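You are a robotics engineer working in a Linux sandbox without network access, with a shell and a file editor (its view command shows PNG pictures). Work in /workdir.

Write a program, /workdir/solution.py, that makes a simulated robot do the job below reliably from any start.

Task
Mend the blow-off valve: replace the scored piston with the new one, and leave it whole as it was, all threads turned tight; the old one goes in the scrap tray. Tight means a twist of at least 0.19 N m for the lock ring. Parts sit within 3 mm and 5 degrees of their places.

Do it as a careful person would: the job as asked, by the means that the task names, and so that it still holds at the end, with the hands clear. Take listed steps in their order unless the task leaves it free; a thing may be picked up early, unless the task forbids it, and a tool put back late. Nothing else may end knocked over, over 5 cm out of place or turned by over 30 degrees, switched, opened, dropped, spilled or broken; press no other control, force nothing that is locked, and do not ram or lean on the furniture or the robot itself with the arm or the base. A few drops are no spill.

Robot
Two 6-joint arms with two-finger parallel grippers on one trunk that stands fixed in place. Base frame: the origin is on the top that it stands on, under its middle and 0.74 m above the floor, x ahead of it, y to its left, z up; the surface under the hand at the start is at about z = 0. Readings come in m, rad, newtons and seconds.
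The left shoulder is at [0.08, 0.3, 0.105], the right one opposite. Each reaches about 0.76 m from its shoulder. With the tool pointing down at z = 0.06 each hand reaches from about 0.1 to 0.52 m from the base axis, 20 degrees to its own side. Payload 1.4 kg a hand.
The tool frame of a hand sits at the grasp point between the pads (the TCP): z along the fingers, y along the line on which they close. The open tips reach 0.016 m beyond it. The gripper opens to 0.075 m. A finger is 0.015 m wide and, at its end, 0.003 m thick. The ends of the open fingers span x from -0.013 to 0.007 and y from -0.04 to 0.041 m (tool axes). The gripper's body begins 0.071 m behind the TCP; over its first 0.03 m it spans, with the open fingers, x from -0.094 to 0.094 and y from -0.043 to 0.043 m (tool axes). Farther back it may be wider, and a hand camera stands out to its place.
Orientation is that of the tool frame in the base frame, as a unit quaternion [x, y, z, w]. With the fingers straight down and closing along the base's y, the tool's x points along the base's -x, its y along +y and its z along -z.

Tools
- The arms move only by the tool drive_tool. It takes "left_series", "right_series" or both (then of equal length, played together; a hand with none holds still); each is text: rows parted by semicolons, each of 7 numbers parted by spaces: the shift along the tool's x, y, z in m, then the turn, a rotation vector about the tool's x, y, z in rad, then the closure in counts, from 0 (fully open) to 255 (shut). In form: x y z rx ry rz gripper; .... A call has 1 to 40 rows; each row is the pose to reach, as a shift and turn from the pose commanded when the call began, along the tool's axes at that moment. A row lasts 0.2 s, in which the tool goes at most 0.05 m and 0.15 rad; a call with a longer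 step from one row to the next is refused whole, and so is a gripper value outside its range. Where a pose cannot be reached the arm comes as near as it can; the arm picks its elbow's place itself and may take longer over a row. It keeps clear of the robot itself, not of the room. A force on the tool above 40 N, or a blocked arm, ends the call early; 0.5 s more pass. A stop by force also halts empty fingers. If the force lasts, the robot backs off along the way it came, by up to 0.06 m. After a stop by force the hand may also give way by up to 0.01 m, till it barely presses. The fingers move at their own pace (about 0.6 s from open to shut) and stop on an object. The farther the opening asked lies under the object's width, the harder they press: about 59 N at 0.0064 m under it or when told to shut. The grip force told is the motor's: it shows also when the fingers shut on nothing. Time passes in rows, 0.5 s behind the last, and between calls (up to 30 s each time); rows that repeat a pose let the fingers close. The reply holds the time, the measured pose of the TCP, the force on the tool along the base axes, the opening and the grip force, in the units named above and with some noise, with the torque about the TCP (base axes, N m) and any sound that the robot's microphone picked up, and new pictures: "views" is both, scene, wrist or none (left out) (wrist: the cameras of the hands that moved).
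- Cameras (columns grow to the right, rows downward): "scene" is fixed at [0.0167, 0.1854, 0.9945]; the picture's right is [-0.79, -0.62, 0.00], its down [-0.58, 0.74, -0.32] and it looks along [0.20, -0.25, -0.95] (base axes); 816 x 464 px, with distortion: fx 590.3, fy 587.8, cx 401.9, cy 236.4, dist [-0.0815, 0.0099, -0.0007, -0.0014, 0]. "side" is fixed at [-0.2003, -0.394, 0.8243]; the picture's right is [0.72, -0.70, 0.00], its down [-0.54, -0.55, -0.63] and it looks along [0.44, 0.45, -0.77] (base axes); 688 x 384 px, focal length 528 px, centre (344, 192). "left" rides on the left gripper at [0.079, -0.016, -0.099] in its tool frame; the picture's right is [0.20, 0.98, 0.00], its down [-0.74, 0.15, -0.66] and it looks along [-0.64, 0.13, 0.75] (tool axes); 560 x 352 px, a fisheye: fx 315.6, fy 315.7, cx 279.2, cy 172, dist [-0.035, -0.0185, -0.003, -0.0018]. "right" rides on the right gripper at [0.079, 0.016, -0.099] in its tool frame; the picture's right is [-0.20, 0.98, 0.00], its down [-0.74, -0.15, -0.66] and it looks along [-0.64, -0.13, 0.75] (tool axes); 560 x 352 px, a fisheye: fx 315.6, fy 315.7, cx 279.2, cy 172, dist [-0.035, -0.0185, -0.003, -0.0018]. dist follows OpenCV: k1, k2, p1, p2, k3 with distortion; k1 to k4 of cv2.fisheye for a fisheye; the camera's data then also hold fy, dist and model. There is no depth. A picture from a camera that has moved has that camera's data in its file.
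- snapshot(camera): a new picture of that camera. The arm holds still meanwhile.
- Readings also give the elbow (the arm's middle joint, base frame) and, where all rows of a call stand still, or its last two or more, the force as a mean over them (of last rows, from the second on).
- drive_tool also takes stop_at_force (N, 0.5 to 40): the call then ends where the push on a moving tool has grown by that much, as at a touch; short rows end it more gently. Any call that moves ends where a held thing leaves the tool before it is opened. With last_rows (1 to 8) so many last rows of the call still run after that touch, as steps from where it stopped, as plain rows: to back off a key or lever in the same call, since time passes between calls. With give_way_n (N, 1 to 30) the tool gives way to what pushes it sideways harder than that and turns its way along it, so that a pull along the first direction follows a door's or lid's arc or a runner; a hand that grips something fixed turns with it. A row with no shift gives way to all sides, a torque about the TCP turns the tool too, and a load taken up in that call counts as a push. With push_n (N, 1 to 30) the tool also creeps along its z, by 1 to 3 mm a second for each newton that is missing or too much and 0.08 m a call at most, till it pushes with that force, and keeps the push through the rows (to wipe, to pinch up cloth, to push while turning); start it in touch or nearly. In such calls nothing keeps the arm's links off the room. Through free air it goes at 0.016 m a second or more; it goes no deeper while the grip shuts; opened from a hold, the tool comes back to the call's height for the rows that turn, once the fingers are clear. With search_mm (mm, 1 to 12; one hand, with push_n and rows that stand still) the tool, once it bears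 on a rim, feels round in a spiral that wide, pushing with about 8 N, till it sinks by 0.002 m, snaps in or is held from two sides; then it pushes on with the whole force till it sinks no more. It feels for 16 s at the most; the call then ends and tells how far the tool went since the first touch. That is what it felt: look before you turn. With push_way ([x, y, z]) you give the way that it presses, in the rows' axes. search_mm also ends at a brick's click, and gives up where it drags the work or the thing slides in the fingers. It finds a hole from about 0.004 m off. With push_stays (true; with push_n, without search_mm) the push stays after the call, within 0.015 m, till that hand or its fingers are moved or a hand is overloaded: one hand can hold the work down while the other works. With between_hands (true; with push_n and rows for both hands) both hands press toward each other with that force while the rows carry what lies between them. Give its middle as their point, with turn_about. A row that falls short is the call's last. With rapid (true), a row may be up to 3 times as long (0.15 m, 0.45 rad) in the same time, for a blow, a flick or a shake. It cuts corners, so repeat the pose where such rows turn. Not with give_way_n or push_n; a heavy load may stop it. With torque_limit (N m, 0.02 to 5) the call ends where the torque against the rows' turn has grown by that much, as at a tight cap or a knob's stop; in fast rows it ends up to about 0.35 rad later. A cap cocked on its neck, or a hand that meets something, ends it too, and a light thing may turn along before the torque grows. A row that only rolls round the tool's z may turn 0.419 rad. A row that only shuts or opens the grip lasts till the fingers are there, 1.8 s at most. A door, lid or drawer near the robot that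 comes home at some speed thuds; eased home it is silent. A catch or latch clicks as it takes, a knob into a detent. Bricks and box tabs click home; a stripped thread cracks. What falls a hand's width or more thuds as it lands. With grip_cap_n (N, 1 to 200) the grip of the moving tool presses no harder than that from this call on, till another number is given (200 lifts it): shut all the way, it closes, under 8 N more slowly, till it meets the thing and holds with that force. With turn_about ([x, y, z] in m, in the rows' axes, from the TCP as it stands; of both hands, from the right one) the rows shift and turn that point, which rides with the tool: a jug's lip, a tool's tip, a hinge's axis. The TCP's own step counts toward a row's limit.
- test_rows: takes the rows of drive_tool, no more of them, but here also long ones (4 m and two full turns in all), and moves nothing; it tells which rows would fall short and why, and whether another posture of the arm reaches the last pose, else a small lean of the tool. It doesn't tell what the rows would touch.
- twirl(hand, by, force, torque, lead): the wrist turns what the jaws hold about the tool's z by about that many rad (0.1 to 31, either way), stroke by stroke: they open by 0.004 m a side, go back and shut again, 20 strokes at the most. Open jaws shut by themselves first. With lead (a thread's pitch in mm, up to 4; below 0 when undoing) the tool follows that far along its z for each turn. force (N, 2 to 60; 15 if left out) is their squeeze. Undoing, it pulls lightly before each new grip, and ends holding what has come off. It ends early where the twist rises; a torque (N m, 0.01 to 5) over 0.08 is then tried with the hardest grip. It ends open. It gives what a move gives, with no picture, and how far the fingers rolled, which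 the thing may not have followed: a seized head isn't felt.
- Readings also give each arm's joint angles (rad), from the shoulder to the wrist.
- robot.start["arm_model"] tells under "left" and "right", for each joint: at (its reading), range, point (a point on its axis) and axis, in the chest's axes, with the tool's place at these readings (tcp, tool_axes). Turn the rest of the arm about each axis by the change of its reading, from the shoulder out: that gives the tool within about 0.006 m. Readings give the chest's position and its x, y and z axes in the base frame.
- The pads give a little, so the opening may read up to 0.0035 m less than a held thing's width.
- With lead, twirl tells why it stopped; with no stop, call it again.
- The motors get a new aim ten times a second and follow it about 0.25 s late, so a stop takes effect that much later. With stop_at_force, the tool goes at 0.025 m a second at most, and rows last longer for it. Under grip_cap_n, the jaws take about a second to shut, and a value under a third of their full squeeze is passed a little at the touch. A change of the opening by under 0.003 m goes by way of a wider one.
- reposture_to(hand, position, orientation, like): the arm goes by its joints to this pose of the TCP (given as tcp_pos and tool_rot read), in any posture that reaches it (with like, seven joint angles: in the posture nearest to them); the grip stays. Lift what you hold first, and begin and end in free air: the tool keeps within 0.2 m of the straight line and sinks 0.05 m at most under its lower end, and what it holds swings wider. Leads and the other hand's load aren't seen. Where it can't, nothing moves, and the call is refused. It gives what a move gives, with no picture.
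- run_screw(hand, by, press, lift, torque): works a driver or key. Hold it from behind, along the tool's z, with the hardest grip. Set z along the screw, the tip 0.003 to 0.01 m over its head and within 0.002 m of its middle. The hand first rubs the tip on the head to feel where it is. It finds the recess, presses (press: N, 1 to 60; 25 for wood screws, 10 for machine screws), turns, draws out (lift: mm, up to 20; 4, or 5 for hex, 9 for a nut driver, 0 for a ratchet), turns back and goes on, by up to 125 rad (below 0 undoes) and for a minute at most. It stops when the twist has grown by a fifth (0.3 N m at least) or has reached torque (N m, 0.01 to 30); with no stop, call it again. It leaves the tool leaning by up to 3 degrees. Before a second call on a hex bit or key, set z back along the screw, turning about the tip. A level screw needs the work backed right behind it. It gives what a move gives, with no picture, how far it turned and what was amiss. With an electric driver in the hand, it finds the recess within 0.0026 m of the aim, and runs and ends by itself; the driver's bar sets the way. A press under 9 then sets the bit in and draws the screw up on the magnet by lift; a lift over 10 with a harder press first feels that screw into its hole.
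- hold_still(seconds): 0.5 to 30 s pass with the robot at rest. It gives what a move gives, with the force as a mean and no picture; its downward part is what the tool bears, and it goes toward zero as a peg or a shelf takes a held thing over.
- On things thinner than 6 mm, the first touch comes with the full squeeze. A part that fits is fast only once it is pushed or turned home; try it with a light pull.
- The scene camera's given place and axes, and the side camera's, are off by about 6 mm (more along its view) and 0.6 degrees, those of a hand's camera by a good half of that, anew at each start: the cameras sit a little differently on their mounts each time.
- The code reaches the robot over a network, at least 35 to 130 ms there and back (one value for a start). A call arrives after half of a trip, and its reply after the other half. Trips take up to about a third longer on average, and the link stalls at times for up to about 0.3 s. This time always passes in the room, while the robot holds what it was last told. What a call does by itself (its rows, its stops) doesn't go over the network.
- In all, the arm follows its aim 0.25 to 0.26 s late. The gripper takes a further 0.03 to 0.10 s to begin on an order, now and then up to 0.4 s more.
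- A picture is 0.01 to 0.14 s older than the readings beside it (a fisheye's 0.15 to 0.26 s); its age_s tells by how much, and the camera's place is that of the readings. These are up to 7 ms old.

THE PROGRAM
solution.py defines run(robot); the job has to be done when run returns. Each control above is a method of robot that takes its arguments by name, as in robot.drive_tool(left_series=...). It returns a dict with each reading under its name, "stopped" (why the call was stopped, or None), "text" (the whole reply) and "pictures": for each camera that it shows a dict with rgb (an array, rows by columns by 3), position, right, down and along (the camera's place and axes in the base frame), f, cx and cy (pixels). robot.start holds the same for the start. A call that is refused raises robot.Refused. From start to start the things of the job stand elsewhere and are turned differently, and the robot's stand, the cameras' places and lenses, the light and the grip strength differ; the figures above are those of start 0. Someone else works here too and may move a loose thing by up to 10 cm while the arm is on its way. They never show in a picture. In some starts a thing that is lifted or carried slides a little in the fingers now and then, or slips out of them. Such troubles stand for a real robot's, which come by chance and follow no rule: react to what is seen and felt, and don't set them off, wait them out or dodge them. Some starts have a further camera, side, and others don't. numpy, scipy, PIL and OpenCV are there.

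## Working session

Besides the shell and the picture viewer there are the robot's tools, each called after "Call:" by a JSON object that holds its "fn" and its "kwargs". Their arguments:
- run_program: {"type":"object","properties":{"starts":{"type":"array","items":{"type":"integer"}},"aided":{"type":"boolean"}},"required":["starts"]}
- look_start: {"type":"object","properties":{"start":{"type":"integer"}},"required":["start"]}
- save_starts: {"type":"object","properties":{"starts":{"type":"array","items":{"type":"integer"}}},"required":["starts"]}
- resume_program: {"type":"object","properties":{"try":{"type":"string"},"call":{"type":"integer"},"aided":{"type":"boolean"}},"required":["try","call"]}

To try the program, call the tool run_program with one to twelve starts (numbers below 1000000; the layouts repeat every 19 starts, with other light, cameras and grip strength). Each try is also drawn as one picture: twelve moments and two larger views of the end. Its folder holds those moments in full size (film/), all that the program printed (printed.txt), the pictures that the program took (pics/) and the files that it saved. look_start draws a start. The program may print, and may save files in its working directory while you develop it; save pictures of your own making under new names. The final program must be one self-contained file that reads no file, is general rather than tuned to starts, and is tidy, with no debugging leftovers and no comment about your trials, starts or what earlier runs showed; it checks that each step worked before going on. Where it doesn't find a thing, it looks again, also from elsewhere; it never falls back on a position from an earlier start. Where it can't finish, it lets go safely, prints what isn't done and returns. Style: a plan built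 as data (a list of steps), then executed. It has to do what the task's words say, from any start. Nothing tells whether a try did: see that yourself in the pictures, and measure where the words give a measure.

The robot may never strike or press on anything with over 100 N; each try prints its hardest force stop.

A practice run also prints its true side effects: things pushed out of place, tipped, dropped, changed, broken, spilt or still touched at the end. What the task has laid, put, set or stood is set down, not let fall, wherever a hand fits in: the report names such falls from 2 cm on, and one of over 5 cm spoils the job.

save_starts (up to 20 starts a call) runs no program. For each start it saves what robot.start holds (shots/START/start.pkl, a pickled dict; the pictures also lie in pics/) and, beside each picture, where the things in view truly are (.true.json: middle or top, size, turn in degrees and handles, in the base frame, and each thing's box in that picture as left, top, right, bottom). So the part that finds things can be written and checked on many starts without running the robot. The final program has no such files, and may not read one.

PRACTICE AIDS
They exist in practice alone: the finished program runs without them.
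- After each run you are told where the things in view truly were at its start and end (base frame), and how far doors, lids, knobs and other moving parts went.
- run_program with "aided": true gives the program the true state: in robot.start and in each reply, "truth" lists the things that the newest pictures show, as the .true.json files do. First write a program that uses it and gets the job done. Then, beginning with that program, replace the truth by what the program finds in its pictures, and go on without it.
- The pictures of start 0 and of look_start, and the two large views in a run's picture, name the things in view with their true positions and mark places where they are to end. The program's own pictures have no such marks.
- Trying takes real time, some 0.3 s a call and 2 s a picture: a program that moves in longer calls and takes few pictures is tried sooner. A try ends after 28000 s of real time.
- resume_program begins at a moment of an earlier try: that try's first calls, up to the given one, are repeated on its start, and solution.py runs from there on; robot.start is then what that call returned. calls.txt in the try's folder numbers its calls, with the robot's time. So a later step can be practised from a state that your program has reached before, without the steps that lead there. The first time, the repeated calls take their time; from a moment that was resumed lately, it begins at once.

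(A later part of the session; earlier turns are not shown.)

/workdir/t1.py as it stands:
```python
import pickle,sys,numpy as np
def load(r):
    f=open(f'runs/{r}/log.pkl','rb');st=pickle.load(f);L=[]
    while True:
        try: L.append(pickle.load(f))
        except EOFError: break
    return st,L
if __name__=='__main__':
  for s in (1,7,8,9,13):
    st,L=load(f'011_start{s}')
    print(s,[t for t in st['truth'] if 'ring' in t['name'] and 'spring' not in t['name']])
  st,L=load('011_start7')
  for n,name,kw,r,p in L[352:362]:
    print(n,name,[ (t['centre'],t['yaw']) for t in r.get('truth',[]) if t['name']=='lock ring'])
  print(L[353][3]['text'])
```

Call:
{"fn": "run_program", "kwargs": {"starts": [57,58,59,60,61,62,63,64,65,66,67,68], "aided": true}}

```text
start 57: the program ran to its end; ended at 765 s after 453 calls; force stops 0; side effects: none; picture: runs/021_start57/film.png
truly, at the start (base frame, m): new piston middle [0.289, 0.124, 0.027], turned 101.0 degrees; valve dome middle [0.215, -0.02, 0.088], turned -90.0 degrees; lock ring middle [0.215, -0.02, 0.062], turned -90.0 degrees; scrap top [0.2, -0.21, 0.004], turned -90.0 degrees; scrap tray middle [0.2, -0.21, 0.015], turned -90.0 degrees; leaflet middle [0.487, -0.004, 0.133], turned -99.0 degrees; sealed tub middle [0.63, 0.53, 0.025], turned -104.0 degrees; aerosol can middle [0.63, -0.58, 0.098], turned -76.0 degrees
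truly, at the end (base frame, m): new piston middle [0.215, -0.02, 0.057], turned 74.0 degrees; piston spring middle [0.215, -0.02, 0.072], turned -91.0 degrees; spring seat middle [0.214, -0.02, 0.093], turned -90.0 degrees; valve dome middle [0.215, -0.021, 0.088], turned -90.0 degrees; lock ring middle [0.215, -0.02, 0.062], turned -96.0 degrees; scored piston middle [0.202, -0.206, 0.031], turned -116.0 degrees; scrap top [0.2, -0.21, 0.004], turned -90.0 degrees; scrap tray middle [0.2, -0.21, 0.015], turned -90.0 degrees
screw_on (lock ring): the lock ring is not where it should be

start 58: the program ran to its end; ended at 731 s after 447 calls; force stops 0; side effects: none; picture: runs/021_start58/film.png
truly, at the start (base frame, m): new piston middle [0.161, 0.202, 0.027], turned 36.0 degrees; valve dome middle [0.165, 0.08, 0.088], turned -90.0 degrees; lock ring middle [0.165, 0.08, 0.062], turned -90.0 degrees; scrap top [0.15, -0.11, 0.004], turned -90.0 degrees; leaflet middle [0.405, 0.094, 0.133], turned -95.0 degrees; aerosol can middle [0.58, -0.48, 0.098], turned -76.0 degrees; scrap tray middle [0.15, -0.11, 0.015], turned -90.0 degrees; sealed tub middle [0.58, 0.63, 0.025], turned -104.0 degrees
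truly, at the end (base frame, m): new piston middle [0.165, 0.08, 0.057], turned -20.0 degrees; valve dome middle [0.165, 0.08, 0.088], turned -91.0 degrees; lock ring middle [0.165, 0.08, 0.062], turned -134.0 degrees; scored piston middle [0.156, -0.109, 0.031], turned -69.0 degrees; scrap top [0.15, -0.11, 0.004], turned -90.0 degrees; scrap tray middle [0.15, -0.11, 0.015], turned -90.0 degrees; aerosol can middle [0.58, -0.48, 0.098], turned -76.0 degrees
put_on (dome): the dome slid in the fingers

start 59: the program ran to its end; ended at 713 s after 410 calls; force stops 0; side effects: none; picture: runs/021_start59/film.png
truly, at the start (base frame, m): new piston middle [0.199, 0.097, 0.027], turned -77.0 degrees; valve dome middle [0.215, -0.02, 0.088], turned -90.0 degrees; lock ring middle [0.215, -0.02, 0.062], turned -90.0 degrees; scrap top [0.2, -0.21, 0.004], turned -90.0 degrees; scrap tray middle [0.2, -0.21, 0.015], turned -90.0 degrees; leaflet middle [0.412, 0.019, 0.133], turned -89.0 degrees; aerosol can middle [0.63, -0.58, 0.098], turned -76.0 degrees
truly, at the end (base frame, m): new piston middle [0.215, -0.02, 0.057], turned -85.0 degrees; valve dome middle [0.215, -0.02, 0.088], turned -90.0 degrees; lock ring middle [0.215, -0.02, 0.062], turned -128.0 degrees; scored piston middle [0.202, -0.206, 0.031], turned -114.0 degrees; scrap top [0.2, -0.21, 0.004], turned -90.0 degrees; scrap tray middle [0.2, -0.21, 0.015], turned -90.0 degrees
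put_on (spring seat): the spring seat is not where it should be

start 60: the program ran to its end; ended at 761 s after 462 calls; force stops 0; side effects: none; picture: runs/021_start60/film.png
truly, at the start (base frame, m): new piston middle [0.3, 0.238, 0.027], turned -85.0 degrees; valve dome middle [0.315, 0.03, 0.088], turned -90.0 degrees; lock ring middle [0.315, 0.03, 0.062], turned -90.0 degrees; scrap top [0.3, -0.16, 0.004], turned -90.0 degrees; scrap tray middle [0.3, -0.16, 0.015], turned -90.0 degrees; leaflet middle [0.529, 0.032, 0.133], turned -94.0 degrees; aerosol can middle [0.73, -0.53, 0.098], turned -76.0 degrees; sealed tub middle [0.73, 0.58, 0.025], turned -104.0 degrees
truly, at the end (base frame, m): new piston middle [0.315, 0.03, 0.057], turned -121.0 degrees; valve dome middle [0.315, 0.031, 0.088], turned -90.0 degrees; lock ring middle [0.315, 0.03, 0.062], turned -135.0 degrees; scored piston middle [0.304, -0.157, 0.031], turned 179.0 degrees; scrap top [0.3, -0.16, 0.004], turned -90.0 degrees; scrap tray middle [0.3, -0.16, 0.015], turned -90.0 degrees

start 61: the program ran to its end; ended at 726 s after 417 calls; force stops 0; side effects: none; picture: runs/021_start61/film.png
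truly, at the start (base frame, m): new piston middle [0.23, 0.165, 0.027], turned -103.0 degrees; valve dome middle [0.265, 0.03, 0.088], turned -90.0 degrees; lock ring middle [0.265, 0.03, 0.062], turned -90.0 degrees; scrap top [0.25, -0.16, 0.004], turned -90.0 degrees; scrap tray middle [0.25, -0.16, 0.015], turned -90.0 degrees; leaflet middle [0.492, 0.149, 0.133], turned -76.0 degrees; aerosol can middle [0.68, -0.53, 0.098], turned -76.0 degrees
truly, at the end (base frame, m): new piston middle [0.265, 0.03, 0.057], turned -117.0 degrees; valve dome middle [0.265, 0.031, 0.088], turned -89.0 degrees; lock ring middle [0.265, 0.03, 0.062], turned -132.0 degrees; scored piston middle [0.254, -0.158, 0.031], turned -146.0 degrees; scrap top [0.25, -0.16, 0.004], turned -90.0 degrees; scrap tray middle [0.25, -0.16, 0.015], turned -90.0 degrees

start 62: the program ran to its end; ended at 698 s after 430 calls; force stops 0; side effects: none; picture: runs/021_start62/film.png
truly, at the start (base frame, m): new piston middle [0.143, 0.118, 0.027], turned -168.0 degrees; valve dome middle [0.265, 0.13, 0.088], turned -90.0 degrees; lock ring middle [0.265, 0.13, 0.062], turned -90.0 degrees; scrap top [0.25, -0.06, 0.004], turned -90.0 degrees; leaflet middle [0.531, 0.139, 0.133], turned -88.0 degrees; scrap tray middle [0.25, -0.06, 0.015], turned -90.0 degrees; aerosol can middle [0.68, -0.43, 0.098], turned -76.0 degrees
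truly, at the end (base frame, m): new piston middle [0.265, 0.13, 0.057], turned -153.0 degrees; valve dome middle [0.265, 0.13, 0.088], turned -89.0 degrees; lock ring middle [0.265, 0.13, 0.062], turned -135.0 degrees; scored piston middle [0.254, -0.058, 0.031], turned -112.0 degrees; scrap top [0.25, -0.06, 0.004], turned -90.0 degrees
put_on (new piston): the new piston is not where it should be

start 63: the program ran to its end; ended at 669 s after 411 calls; force stops 0; side effects: none; picture: runs/021_start63/film.png
truly, at the start (base frame, m): new piston middle [0.149, 0.136, 0.027], turned -44.0 degrees; valve dome middle [0.215, 0.03, 0.088], turned -90.0 degrees; lock ring middle [0.215, 0.03, 0.062], turned -90.0 degrees; scrap top [0.2, -0.16, 0.004], turned -90.0 degrees; scrap tray middle [0.2, -0.16, 0.015], turned -90.0 degrees; leaflet middle [0.494, 0.047, 0.133], turned -91.0 degrees; aerosol can middle [0.63, -0.53, 0.098], turned -76.0 degrees; sealed tub middle [0.63, 0.58, 0.025], turned -104.0 degrees
truly, at the end (base frame, m): new piston middle [0.215, 0.03, 0.057], turned -43.0 degrees; valve dome middle [0.215, 0.031, 0.088], turned -92.0 degrees; lock ring middle [0.215, 0.03, 0.062], turned -138.0 degrees; scored piston middle [0.2, -0.154, 0.031], turned 0.0 degrees; scrap top [0.2, -0.16, 0.004], turned -90.0 degrees; scrap tray middle [0.2, -0.16, 0.015], turned -90.0 degrees
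screw_on (lock ring): the lock ring does not sit in its place

start 64: the program ran to its end; ended at 750 s after 435 calls; force stops 0; side effects: none; picture: runs/021_start64/film.png
truly, at the start (base frame, m): new piston middle [0.408, 0.214, 0.027], turned -144.0 degrees; valve dome middle [0.315, 0.13, 0.088], turned -90.0 degrees; lock ring middle [0.315, 0.13, 0.062], turned -90.0 degrees; scrap top [0.3, -0.06, 0.004], turned -90.0 degrees; leaflet middle [0.585, 0.181, 0.133], turned -94.0 degrees; scrap tray middle [0.3, -0.06, 0.015], turned -90.0 degrees; aerosol can middle [0.73, -0.43, 0.098], turned -76.0 degrees
truly, at the end (base frame, m): new piston middle [0.315, 0.13, 0.057], turned -164.0 degrees; valve dome middle [0.315, 0.13, 0.088], turned -90.0 degrees; lock ring middle [0.315, 0.13, 0.062], turned -131.0 degrees; scored piston middle [0.301, -0.061, 0.031], turned -62.0 degrees; scrap top [0.3, -0.06, 0.004], turned -90.0 degrees
put_on (spring seat): the spring seat is not where it should be

start 65: the program ran to its end; ended at 666 s after 409 calls; force stops 0; side effects: none; picture: runs/021_start65/film.png
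truly, at the start (base frame, m): new piston middle [0.363, 0.029, 0.027], turned -30.0 degrees; valve dome middle [0.265, 0.08, 0.088], turned -90.0 degrees; lock ring middle [0.265, 0.08, 0.062], turned -90.0 degrees; scrap top [0.25, -0.11, 0.004], turned -90.0 degrees; leaflet middle [0.532, 0.154, 0.133], turned -83.0 degrees; scrap tray middle [0.25, -0.11, 0.015], turned -90.0 degrees; aerosol can middle [0.68, -0.48, 0.098], turned -76.0 degrees; sealed tub middle [0.68, 0.63, 0.025], turned -104.0 degrees
truly, at the end (base frame, m): new piston middle [0.265, 0.08, 0.057], turned -36.0 degrees; valve dome middle [0.265, 0.08, 0.088], turned -88.0 degrees; lock ring middle [0.265, 0.08, 0.062], turned -132.0 degrees; scored piston middle [0.253, -0.109, 0.031], turned -34.0 degrees; scrap top [0.25, -0.11, 0.004], turned -90.0 degrees

start 66: the program ran to its end; ended at 782 s after 443 calls; force stops 0; side effects: none; picture: runs/021_start66/film.png
truly, at the start (base frame, m): new piston middle [0.328, 0.117, 0.027], turned -143.0 degrees; valve dome middle [0.315, -0.07, 0.088], turned -90.0 degrees; lock ring middle [0.315, -0.07, 0.062], turned -90.0 degrees; scrap top [0.3, -0.26, 0.004], turned -90.0 degrees; scrap tray middle [0.3, -0.26, 0.015], turned -90.0 degrees; leaflet middle [0.541, -0.071, 0.133], turned -86.0 degrees; sealed tub middle [0.73, 0.48, 0.025], turned -104.0 degrees
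truly, at the end (base frame, m): new piston middle [0.315, -0.07, 0.057], turned 93.0 degrees; piston spring middle [0.315, -0.07, 0.072], turned -90.0 degrees; spring seat middle [0.314, -0.07, 0.093], turned -90.0 degrees; valve dome middle [0.315, -0.07, 0.088], turned -90.0 degrees; lock ring middle [0.315, -0.07, 0.062], turned -129.0 degrees; scored piston middle [0.301, -0.254, 0.031], turned -121.0 degrees; scrap top [0.3, -0.26, 0.004], turned -90.0 degrees; scrap tray middle [0.3, -0.26, 0.015], turned -90.0 degrees

start 67: the program ran to its end; ended at 734 s after 481 calls; force stops 0; side effects: none; picture: runs/021_start67/film.png
truly, at the start (base frame, m): new piston middle [0.14, 0.243, 0.027], turned 153.0 degrees; valve dome middle [0.315, 0.08, 0.088], turned -90.0 degrees; lock ring middle [0.315, 0.08, 0.062], turned -90.0 degrees; scrap top [0.3, -0.11, 0.004], turned -90.0 degrees; scrap tray middle [0.3, -0.11, 0.015], turned -90.0 degrees; leaflet middle [0.544, 0.092, 0.133], turned -95.0 degrees; aerosol can middle [0.73, -0.48, 0.098], turned -76.0 degrees
truly, at the end (base frame, m): new piston middle [0.315, 0.08, 0.057], turned 112.0 degrees; valve dome middle [0.315, 0.081, 0.088], turned -91.0 degrees; lock ring middle [0.315, 0.08, 0.062], turned -139.0 degrees; scored piston middle [0.301, -0.107, 0.031], turned -9.0 degrees; scrap top [0.3, -0.11, 0.004], turned -90.0 degrees

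start 68: the program ran to its end; ended at 724 s after 442 calls; force stops 0; side effects: none; picture: runs/021_start68/film.png
truly, at the start (base frame, m): new piston middle [0.12, 0.151, 0.027], turned -87.0 degrees; valve dome middle [0.315, 0.08, 0.088], turned -90.0 degrees; lock ring middle [0.315, 0.08, 0.062], turned -90.0 degrees; scrap top [0.3, -0.11, 0.004], turned -90.0 degrees; leaflet middle [0.556, 0.156, 0.133], turned -94.0 degrees; scrap tray middle [0.3, -0.11, 0.015], turned -90.0 degrees; aerosol can middle [0.73, -0.48, 0.098], turned -76.0 degrees
truly, at the end (base frame, m): new piston middle [0.315, 0.08, 0.057], turned -78.0 degrees; valve dome middle [0.315, 0.081, 0.088], turned -88.0 degrees; lock ring middle [0.315, 0.08, 0.062], turned -131.0 degrees; scored piston middle [0.302, -0.103, 0.031], turned 147.0 degrees; scrap top [0.3, -0.11, 0.004], turned -90.0 degrees
```

```bash
cd /workdir; cat tl.py; python3 tl.py '021_*' | cut -c1-260; python3 ev.py '021_*' | cut -c1-220; grep -hE "STOP|TEXT" runs/021_*/out.txt | cut -c1-200 | head -30
```

```text
"tighten trace: true ring yaw and z, Tz"
import sys,glob,numpy as np
from t1 import load
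for a in sys.argv[1:]:
  for d in sorted(glob.glob('runs/'+a)):
    txt=open(d+'/out.txt').read()
    if '-- tighten' not in txt: continue
    import re
    n0=int(re.search(r'-- tighten.*?\n#(\d+)',txt,re.S)[1])
    st,L=load(d[5:]);seq=[];ring=None
    for n,name,kw,r,p in L:
        for t in r.get('truth',[]):
            if t['name']=='lock ring' and 'centre' in t: ring=t
        if n>=n0 and name=='drive_tool':
            h='left' if 'left_series' in kw else 'right'
            seq.append((r[h+'_ft_torque'][2],ring['yaw'] if ring else 0,ring['centre'][2] if ring else 0,r[h+'_finger_force']>10))
    last=max(i for i,s in enumerate(seq) if s[3])
    y0=[t for t in st['truth'] if t['name']=='lock ring'][0] if 'truth' in st else {'yaw':0,'centre':[0,0,0]}
    print(d[5:],'start yaw',y0['yaw'],'z',y0['centre'][2],'|',' '.join('%.2f%s(%.0f)'%(s[0],'' if s[3] else 'o',s[1]) for s in seq[last-13:last+3]),'z',seq[-1][2])
021_start57 start yaw -90.0 z 0.062 | -0.09o(32) -0.07o(32) 0.02(32) 0.07(18) 0.10(2) 0.10(-14) 0.09(-31) 0.08(-47) 0.11(-63) 0.18(-78) 0.35(-93) 0.52(-96) 0.52(-96) 0.75(-96) 0.07o(-96) -0.03o(-96) z 0.062
021_start58 start yaw -90.0 z 0.062 | -0.01o(-7) -0.01(-7) 0.12(-21) 0.14(-37) 0.13(-53) 0.15(-69) 0.11(-85) 0.17(-102) 0.23(-117) 0.29(-120) 0.30(-124) 0.50(-127) 0.37(-131) 0.65(-134) 0.05o(-134) 0.00o(-134) z 0.062
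021_start59 start yaw -90.0 z 0.062 | -0.01o(-7) 0.02o(-7) -0.05(-7) 0.08(-22) 0.09(-37) 0.11(-53) 0.08(-69) 0.12(-85) 0.09(-101) 0.31(-116) 0.35(-119) 0.38(-122) 0.46(-126) 0.60(-128) 0.06o(-128) 0.01o(-128) z 0.062
021_start60 start yaw -90.0 z 0.062 | 0.01o(-9) 0.06(-9) 0.09(-23) 0.05(-39) 0.12(-56) 0.13(-72) 0.08(-88) 0.08(-104) 0.25(-119) 0.25(-123) 0.38(-126) 0.38(-130) 0.36(-134) 0.63(-135) 0.10o(-135) 0.01o(-135) z 0.062
021_start61 start yaw -90.0 z 0.062 | -0.05o(-11) -0.10o(-11) 0.05(-11) 0.12(-26) 0.05(-41) 0.09(-58) 0.17(-73) 0.08(-90) 0.07(-106) 0.29(-119) 0.36(-123) 0.38(-126) 0.35(-130) 0.64(-132) 0.11o(-132) -0.03o(-132) z 0.062
021_start62 start yaw -90.0 z 0.062 | -0.05o(-12) -0.04o(-12) 0.03(-12) 0.07(-27) 0.11(-44) 0.10(-60) 0.10(-76) 0.11(-92) 0.11(-109) 0.33(-123) 0.38(-127) 0.38(-131) 0.35(-134) 0.81(-135) 0.06o(-135) -0.01o(-135) z 0.062
021_start63 start yaw -90.0 z 0.062 | 0.03o(-18) 0.02o(-18) 0.06(-18) 0.04(-33) 0.13(-49) 0.06(-65) 0.07(-81) 0.09(-97) 0.16(-113) 0.29(-126) 0.28(-130) 0.37(-133) 0.39(-137) 0.69(-138) 0.07o(-138) -0.03o(-138) z 0.062
021_start64 start yaw -90.0 z 0.062 | -0.04o(-11) -0.01o(-11) 0.05(-11) 0.10(-26) 0.05(-42) 0.13(-57) 0.05(-73) 0.09(-90) 0.09(-105) 0.31(-120) 0.36(-124) 0.34(-128) 0.46(-131) 0.81(-131) 0.09o(-131) 0.00o(-131) z 0.062
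021_start65 start yaw -90.0 z 0.062 | 0.06(-5) 0.05(-21) 0.05(-36) 0.07(-52) 0.08(-68) 0.08(-84) 0.10(-100) 0.26(-115) 0.24(-118) 0.32(-120) 0.38(-124) 0.37(-128) 0.39(-132) 0.72(-132) 0.12o(-132) -0.02o(-132) z 0.062
021_start66 start yaw -90.0 z 0.062 | 0.04o(-7) 0.07(-7) 0.06(-21) 0.09(-37) 0.00(-53) 0.08(-69) 0.00(-86) 0.10(-102) 0.35(-116) 0.30(-119) 0.44(-122) 0.41(-126) 0.40(-129) 0.82(-129) 0.10o(-129) -0.01o(-129) z 0.062
021_start67 start yaw -90.0 z 0.062 | -0.09o(-21) 0.00o(-21) 0.08(-21) 0.06(-35) 0.06(-51) 0.06(-67) 0.07(-83) 0.08(-99) 0.16(-115) 0.32(-130) 0.40(-132) 0.39(-136) 0.48(-139) 0.87(-139) 0.10o(-139) -0.03o(-139) z 0.062
021_start68 start yaw -90.0 z 0.062 | 0.10(-15) 0.10(-31) 0.11(-47) 0.11(-63) 0.10(-79) 0.09(-95) 0.25(-110) 0.20(-113) 0.27(-117) 0.30(-120) 0.36(-124) 0.36(-125) 0.35(-128) 0.63(-131) 0.09o(-131) -0.02o(-131) z 0.062
   021_start57 23 t51 in hand lock ring (array([-1.3,  3.7, 10.1]), 0) -> [-4.3 -1.6  7.2] 0 z 0.063
   021_start57 41 t89 in hand lock ring (array([-0.9,  3.5, 12.6]), 0) -> [-3.7 -1.   9.1] 0 z 0.064
   021_start57 51 t108 in hand lock ring (array([ 0.2,  3.6, 11.7]), 0) -> [-1.7 -1.1  8.4] 0 z 0.065
   021_start57 71 t148 in hand lock ring (array([-0.4,  3.9, 12.1]), 0) -> [-3.8 -1.3  8.9] 0 z 0.066
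   021_start57 79 t166 in hand lock ring (array([-0.5,  3.5, 11.6]), 0) -> [-3.7 -1.   8.9] 1 z 0.067
   021_start57 122 t241 in hand spring seat (array([-6.1,  3.8, 13.7]), 0) -> [-3.4  0.8 10.5] 0 z 0.05
   021_start57 230 t427 in hand piston spring (array([-4.7,  2.5, 15.4]), 1) -> [-3.7  4.  12.5] 0 z 0.119
   021_start57 254 t462 in hand spring seat (array([-2.2,  0.2,  9.4]), 0) -> [-4.2  4.3 13. ] 1 z 0.111
   021_start57 259 t468 in hand piston spring (array([-4.4,  3. , 39.5]), 0) -> [-4.3  2.6 32.6] 0 z 0.072
   021_start57 302 303 t532 MOVED lock ring [0.357, -0.293, 0.01] 0 -> [0.314, -0.263, 0.01] 0 | tcp [0.1456, 0.5256, 0.1575] [0.3564, -0.2967, 0.042]
   021_start58 79 t173 in hand lock ring (array([-17.2,  20.9,  13.2]), 2) -> [  2.4 -14.    9. ] 2 z 0.052
   021_start58 155 156 t306 DROP scored piston [0.165, 0.08, 0.099] 0 -> [0.158, -0.109, 0.064] 1 | tcp [0.1398, -0.1349, 0.0976] [0.1476, -0.5242, 0.1555]
   021_start58 157 158 t307 MOVED scored piston [0.158, -0.109, 0.064] 1 -> [0.158, -0.108, 0.039] 1 | tcp [0.1381, -0.1348, 0.0712] [0.1477, -0.5242, 0.1555]
   021_start58 158 159 t309 MOVED scored piston [0.158, -0.108, 0.039] 1 -> [0.156, -0.109, 0.031] 0 | tcp [0.1362, -0.1364, 0.0639] [0.1476, -0.5242, 0.1555]
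   021_start58 211 t379 in hand piston spring (array([ 23.4, -10.6,  17.5]), 0) -> [15.8 22.7 12.8] 0 z 0.118
   021_start58 265 t461 in hand valve dome (array([ 1.6, 11.7,  1.1]), 0) -> [17.4 23.8 16.8] 2 z 0.133
   021_start59 78 t177 in hand lock ring (array([ 0.1,  0.6, 11. ]), 1) -> [-0.8  0.2  7.9] 1 z 0.05
   021_start59 114 t239 in hand spring seat (array([ 0.7, -1.1, 13.5]), 1) -> [-0.4  1.5 10.5] 1 z 0.05
   021_start59 210 211 t389 MOVED spring seat [0.267, -0.354, 0.008] 0 -> [0.295, -0.261, 0.008] 0 | tcp [0.1471, 0.5238, 0.1552] [0.2643, -0.3564, 0.0388]
   021_start59 226 t419 in hand spring seat (array([-1.6,  0.1, 10. ]), 1) -> [-1.4 -1.2 12.6] 1 z 0.111
   021_start59 234 t428 in hand piston spring (array([-1.6, -1.2, 40.1]), 0) -> [ 0.1 -0.9 33.1] 1 z 0.072
   021_start60 263 t474 in hand piston spring (array([ 4.9, 16.4, 36.3]), 0) -> [ 5.3 15.8 40.7] 0 z 0.072
   021_start60 264 t476 in hand piston spring (array([ 5.3, 15.8, 40.7]), 0) -> [ 5.2 17.  37.5] 0 z 0.072
   021_start60 266 t478 in hand piston spring (array([ 5.2, 17. , 37.5]), 0) -> [ 4.3 16.5 30.2] 0 z 0.072
   021_start60 312 t544 in hand lock ring (array([ 8.9, 20.1, 10.2]), 0) -> [ 4.1 14.7  9.9] 4 z 0.145
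   021_start61 27 t58 in hand lock ring (array([-11.7,   7.5,   9. ]), 0) -> [ 3.6 -4.6 12. ] 0 z 0.063
   021_start61 35 t78 in hand lock ring (array([-11.8,   7.4,   9.3]), 0) -> [ 4.5 -4.4 13.2] 0 z 0.063
   021_start61 43 t96 in hand lock ring (array([-12.4,   7.4,   9.3]), 0) -> [ 3.2 -4.3 12.2] 0 z 0.064
   021_start61 51 t115 in hand lock ring (array([-11.7,   7.6,   9.6]), 0) -> [ 4.5 -4.5 12.1] 0 z 0.065
   021_start61 59 t134 in hand lock ring (array([-12.1,   7.5,   8.1]), 0) -> [ 3.8 -4.4 11.8] 0 z 0.065
   021_start61 67 t153 in hand lock ring (array([-11.2,   7.2,   9.6]), 0) -> [ 4.7 -4.4 12.3] 0 z 0.066
   021_start61 75 t171 in hand lock ring (array([-11.6,   7.3,   8.1]), 0) -> [ 4.2 -4.1 12.5] 2 z 0.067
   021_start61 245 t464 in hand piston spring (array([-10.2,  -4.2,  42.5]), 0) -> [-10.4  -4.6  35.1] 0 z 0.072
   021_start61 262 t489 in hand valve dome (array([-11.6,  -6. ,   3.9]), 0) -> [-5.5 -8.6  1.3] 5 z 0.151
   021_start61 288 t528 in hand lock ring (array([-9.6, -7.1, 12.3]), 0) -> [-7.  -8.1 10.1] 5 z 0.145
   021_start62 116 t234 in hand spring seat (array([ 3.8,  9.4, 11.9]), 0) -> [11.9 15.3 15.1] 2 z 0.045
   021_start62 159 160 t304 MOVED new piston [0.143, 0.118, 0.027] 0 -> [0.167, 0.064, 0.027] 0 | tcp [0.1287, 0.1171, 0.1112] [0.1472, -0.5242, 0.1552]
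   021_start62 180 t345 in hand new piston (array([11.1, 14.1, 24.9]), 1) -> [ 5.1 10.  22.3] 0 z 0.107
   021_start62 236 t422 in hand spring seat (array([13.6, 14.8, 15.2]), 1) -> [ 4.   8.4 11.9] 1 z 0.113
   021_start62 246 t434 in hand piston spring (array([ 4.8, 10.3, 41.1]), 0) -> [ 6.   9.7 32.9] 1 z 0.072
   021_start63 33 t70 in hand lock ring (array([ 7.2, -1. ,  7.3]), 0) -> [-10.1   4.7  11.5] 0 z 0.063
   021_start63 41 t88 in hand lock ring (array([ 6.8, -1.2,  8.1]), 0) -> [-10.2   4.6  11.1] 0 z 0.064
   021_start63 49 t106 in hand lock ring (array([ 7.2, -1.1,  7. ]), 0) -> [-10.5   4.6  10.6] 0 z 0.065
   021_start63 57 t124 in hand lock ring (array([ 7. , -0.8,  6.5]), 0) -> [-11.3   4.3  10.8] 0 z 0.065
   021_start63 65 t141 in hand lock ring (array([ 7.6, -0.7,  7.9]), 0) -> [-11.    4.8  11.4] 0 z 0.066
   021_start63 73 t159 in hand lock ring (array([ 7.9, -0.7,  6.6]), 0) -> [-10.8   4.7   9.8] 1 z 0.069
   021_start63 78 t170 in hand lock ring (array([-10.8,   4.9,   9.7]), 1) -> [-3.3  5.7  6.4] 1 z 0.052
   021_start63 152 t291 in hand scored piston (array([ 2.5,  9.2, 23.1]), 0) -> [-11.6   3.8  28.4] 2 z 0.065
   021_start63 229 t401 in hand piston spring (array([ 2.6, 10.1, 38.3]), 0) -> [ 2.4 10.5 29.5] 0 z 0.072
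   021_start64 119 t245 in hand spring seat (array([-3.4, -2.2, 12. ]), 1) -> [-6.8 -4.3 16.1] 2 z 0.045
   021_start64 225 226 t420 MOVED spring seat [0.163, -0.018, 0.008] 0 -> [0.227, 0.046, 0.008] 0 | tcp [0.1648, -0.0097, 0.041] [0.1479, -0.524, 0.1538]
   021_start64 250 t470 in hand piston spring (array([-5.6, -2.5, 38.4]), 0) -> [-5.8 -3.3 30.1] 0 z 0.072
   021_start65 25 t55 in hand lock ring (array([4.4, 4.5, 7.9]), 0) -> [-6.6  4.4 11.1] 0 z 0.063
   021_start65 33 t73 in hand lock ring (array([3.9, 4.4, 6.8]), 0) -> [-5.9  4.  10.7] 0 z 0.063
   021_start65 41 t91 in hand lock ring (array([3.7, 4.4, 6.1]), 0) -> [-6.3  4.2  9.4] 0 z 0.064
   021_start65 49 t109 in hand lock ring (array([3.7, 4.4, 8.1]), 0) -> [-6.5  4.3 10.9] 0 z 0.065
   021_start65 57 t126 in hand lock ring (array([4. , 4.4, 7.3]), 0) -> [-5.8  4.1 11.3] 0 z 0.065
   021_start65 65 t144 in hand lock ring (array([3.9, 4.5, 7.8]), 0) -> [-5.9  4.4 11.1] 0 z 0.066
   021_start65 73 t162 in hand lock ring (array([2.9, 4.4, 7.1]), 0) -> [-6.8  4.1 10.8] 1 z 0.068
   021_start65 117 t237 in hand spring seat (array([-3.7,  8.2, 13.6]), 0) -> [-1.2 13.7 16.4] 2 z 0.046
   021_start65 154 t296 in hand scored piston (array([-1.8,  9. , 25.3]), 0) -> [-7.   7.9 32. ] 2 z 0.065
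   021_start65 227 t403 in hand spring seat (array([-0.8, 13.1, 14.7]), 1) -> [-3.4  8.6 10.7] 1 z 0.113
   021_start65 231 t408 in hand piston spring (array([-3.4,  8.9, 38.8]), 0) -> [-3.   8.8 31.5] 0 z 0.072
   021_start66 187 t378 in hand new piston (array([-5.5, -8.7, 25.4]), 0) -> [-14.2   7.8  24.9] 5 z 0.101
   021_start66 256 t496 in hand piston spring (array([-2. , -0.8, 38.2]), 0) -> [-1.3 -0.2 29.8] 0 z 0.072
   021_start66 278 t532 in hand valve dome (array([ 3. , -0.8,  3.6]), 0) -> [ 0.8  0.9 -0. ] 2 z 0.148
   021_start67 33 t72 in hand lock ring (array([ 8.6, -1.9,  5.4]), 0) -> [-7.9  4.6  8.9] 0 z 0.063
   021_start67 160 t302 in hand scored piston (array([ 2.5,  9.2, 23.7]), 0) -> [-12.3   5.9  29.4] 1 z 0.068
   021_start67 300 t469 in hand piston spring (array([ 4.9,  7.9, 38.8]), 0) -> [ 4.1  8.3 30.7] 1 z 0.072
   021_start68 74 t160 in hand lock ring (array([-2.3, -2.2,  9.8]), 0) -> [0.9 0.8 7. ] 0 z 0.066
   021_start68 87 t191 in hand lock ring (array([2.1, 0.6, 5.4]), 3) -> [ 1.2 -1.9  8.8] 1 z 0.049
   021_start68 163 t319 in hand scored piston (array([-0.3, -2.6, 24. ]), 0) -> [-4.5 -1.3 27.5] 2 z 0.062
   021_start68 249 t439 in hand piston spring (array([-1.6, -1.7, 38.2]), 0) -> [-1.4 -0.8 32.6] 0 z 0.072
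```

```bash
cd /workdir; n=$(grep -n "does not sit" runs/021_start63/out.txt | cut -d: -f1); sed -n "$((n-42)),$((n+30))p" runs/021_start63/out.txt | cut -c1-190
```

```text
      fit lock ring 0.69 [-0.1 -0.   0.1 -0.2 -0.4  0. ] at [-2.1  0.2 18.7]
      hold [-2.1  0.2 18.7] lean -0.3
      fit valve 0.64 [-1.  -0.2 -1.   0.1 -0.4 -0.3] at 
#278 6 t474 l [ -0.8   2.4 142.8] tilt [-1.  0.] roll 0 F [-1.8, 0.9, -1.4] Tz 0.01 w 56.6 30.6 part [  0.1   0.7 124.1]
      truth lock ring [213  32 134] y-137 t0
      fit lock ring 0.68 [-0.2  0.   0.2 -0.2 -0.4  0. ] at [-2.2  0.3 18.8]
      hold [-2.2  0.3 18.8] lean -0.3
      fit valve 0.65 [ 0.6 -0.1  0.2 -0.2  0.8  0.1] at 
#280 8 t476 l [ -0.3   1.1 115.2] tilt [-0.7 -0.2] roll 0 F [-3.7, 3.3, -2.6] Tz 0.01 w 56.6 30.3 part [ 0.7 -0.7 96.4]
      truth lock ring [217  31 107] y-137 t1
      fit lock ring 0.64 [-0.   0.1  0.2 -0.3  0.2 -0. ] at [-2.   0.4 18.8]
      hold [-2.2  0.3 18.8] lean -0.3
      fit valve 0.63 [-1.4  0.4  0.4  0.3 -0.5  0.1] at 
#282 6 t479 l [ -0.9   1.2 116.5] tilt [-0.8 -0.3] roll -0 F [-0.7, 0.2, -0.9] Tz -0.02 w 56.6 29.5 part [ 0.1 -0.7 97.7]
      truth lock ring [214  31 109] y-137 t0
      fit lock ring 0.60 [-0.1 -0.   0.1 -0.1 -0.1  0. ] at [-2.   0.2 18.7]
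      hold [-2.2  0.3 18.8] lean -0.3
      fit valve 0.62 [ 0.3 -0.2  0.1 -0.3  0.2  0. ] at 
#284 6 t482 l [ -1.5   1.2 116. ] tilt [-0.6 -0.1] roll 0 F [-1.1, 1.3, -0.3] Tz 0.03 w 56.6 30.3 part [-0.4 -0.6 97.2]
      truth lock ring [214  31 109] y-137 t0
      fit lock ring 0.61 [ 0.  -0.   0.1 -0.2  0.1 -0. ] at [-1.9  0.2 18.7]
      hold [-2.2  0.3 18.8] lean -0.3
      fit valve 0.63 [-0.  -0.1 -0.3  0.  -0.2 -0.1] at 
-- touch_down
#286 8 t485 l [ -0.2   1.4 105.5] tilt [-0.7 -0.3] roll 0 F [0.2, -0.2, 1.3] Tz 0.0 w 56.6 30.0 part [ 0.8 -0.5 86.7]
#287 8 t487 l [-0.2  1.8 93.5] tilt [-0.9 -0.1] roll -0 F [0.8, -1.8, 0.1] Tz 0.0 w 56.6 29.9 part [ 0.8  0.  74.7]
#288 8 t489 l [-0.4  2.2 82.2] tilt [-1.  -0.3] roll -0 F [-0.1, -1.5, -0.3] Tz 0.04 w 56.6 30.6 part [ 0.6  0.3 63.4]
#289 8 t492 l [-0.1  0.9 73.9] tilt [-0.5 -0.7] roll -0 F [0.5, 0.8, 0.0] Tz -0.05 w 56.6 30.6 part [ 1.  -1.1 55.2]
#290 6 t493 l [-0.3  0.7 73.8] tilt [-0.6 -1. ] roll -0 F [-0.5, -1.8, 3.0] Tz -0.02 w 56.6 30.2 part [ 0.8 -1.4 55.1]
      truth lock ring [215  30  67] y-138 t0
      fit lock ring 0.71 [ 0.2  0.1 -0.1 -0.3  1.5 -0. ] at [-1.8  0.3 18.5]
      hold [-1.8  0.3 18.5] lean 1.6
      fit valve 0.60 [-0.7  3.1  1.6 -0.6  1.   0.4] at 
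#292 2 t494 l [-0.5 -2.3 72.4] tilt [ 0.3 -0.4] roll 0 F [0.4, -4.0, 2.2] Tz -0.02 w 56.6 29.7 part [ 0.7 -3.9 53.9]
-- release
#293 1 t496 l [ 0.1 -1.2 71.9] tilt [-0.1 -0.5] roll 0 F [1.0, -2.2, 1.3] Tz 0.03 w 75.1 0.0
#294 4 t497 l [-0.3 -0.3 98.1] tilt [-0.6  0.2] roll 0 F [1.4, -0.1, -0.8] Tz 0.0 w 75.1 0.2
      fit valve 0.62 [ 0.7  1.1  1.8 -0.1  0.4  0.2] at 
      fit lock ring 0.39 [-0.8 -3.9 -2.5  0.7 -0.2 -0. ] at [209.4  22.8  49.5]
      fit lock ring 0.70 [-0.2 -4.9 -3.3  2.3 -0.3 -0. ] at [210.   21.8  52.7]
      lift_of lock ring None
      truth lock ring [215  30  67] y-138 t0
!! screw_on (lock ring): the lock ring does not sit in its place
-- recover lock ring
-- free_hand
-- locate lock ring
      stance l [210.2  26.7  52. ] r 312 score 1.00 roll -0.0 lean 0.00
#296 10 t500 l [ -0.    1.  155.7] tilt [-0.1 -0.2] roll -0 F [-0.6, 1.5, -1.2] Tz 0.01 w 75.1 0.0
      fit valve 0.67 [ 2.8 -2.2 -2.5  1.  -0.3 -0.4] at 
      fit lock ring 0.76 [ 0.  -1.9  1.1  0.  -0.7  0. ] at [210.2  24.7  53.1]
      fit lock ring 0.78 [-0.  -1.9 -2.5 -0.  -0.7  0. ] at [210.2  24.8  53.5]
      lift_of lock ring 0.0014949074232255416
      truth lock ring [215  30  67] y-138 t0
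#298 18 t505 l [ -1.3  -1.6 146.2] tilt [-0.1  0.1] roll 81 F [-0.7, 0.4, -0.7] Tz 0.07 w 75.1 0.1
#299 1 t505 l [ -1.   -1.4 146.2] tilt [-0.1  0.1] roll 81 F [0.9, -1.3, 1.2] Tz 0.04 w 75.1 0.1
      fit valve 0.75 [-1.  -1.5 -0.8 -0.4 -0.1  0.2] at 
      fit lock ring 0.77 [ 0.7  0.3  1.4 -0.6 -0.6  0. ] at [210.9  27.   53.4]
      fit lock ring 0.77 [ 0.6  0.3 -2.4 -0.5 -0.6  0. ] at [210.8  27.   53.6]
      lift_of lock ring 0.0014096043540433381
      truth lock ring [215  30  67] y-138 t0
-- tighten lock ring
#301 12 t509 l [-1.5 -0.3 72.6] tilt [0.1 0.1] roll 81 F [0.0, 1.1, -0.5] Tz -0.05 w 75.1 0.0
      fit valve 0.72 [-2.1  0.2 -0.7  0.3  0.  -0.1] at 
#303 6 t511 l [-1.8  0.5 71.6] tilt [0.1 0.2] roll 80 F [-1.4, 2.0, -1.1] Tz -0.01 w 75.1 0.0
      fit valve 0.74 [ 0.5  0.3 -0.3  0.1 -0.1  0.2] at 
-- grip lock ring
#305 1 {'grip_cap_n': 35} t512 l [-1.5 -0.1 72.3] tilt [ 0.1 -0.2] roll 80 F [0.5, -0.7, -0.1] Tz -0.03 w 57.0 29.2
#306 3 t514 l [-2.2 -0.4 71.8] tilt [-0.3 -0.3] roll 66 F [-2.5, 0.2, 0.2] Tz 0.06 w 57.0 29.6 part [-0.8 -0.4 52.9]
#307 3 t515 l [-2.  -0.2 71.7] tilt [-0.1 -0.3] roll 50 F [-0.8, 0.3, 0.3] Tz 0.09 w 57.0 29.3 part [-0.6 -0.6 52.8]
#308 3 t516 l [-1.4  0.6 71.8] tilt [ 0.1 -0.5] roll 34 F [-1.8, -0.2, 0.8] Tz 0.09 w 57.0 30.5 part [-0.1 -0.3 52.9]
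#309 3 t517 l [-1.6  0.6 71.8] tilt [-0.1 -0.2] roll 17 F [-1.6, 0.9, 0.9] Tz 0.09 w 57.0 30.0 part [-0.6 -0.5 53. ]
#310 3 t518 l [-2.   0.1 71.8] tilt [ 0.1 -0.4] roll 1 F [0.7, 0.0, 3.6] Tz 0.02 w 57.0 30.0 part [-1.3 -1.3 53. ]
#311 3 t519 l [-0.5  0.7 72.3] tilt [-0.1 -0.1] roll -15 F [-0.7, -1.1, 1.1] Tz 0.1 w 57.0 29.9 part [-0.2 -0.7 53.4]
```

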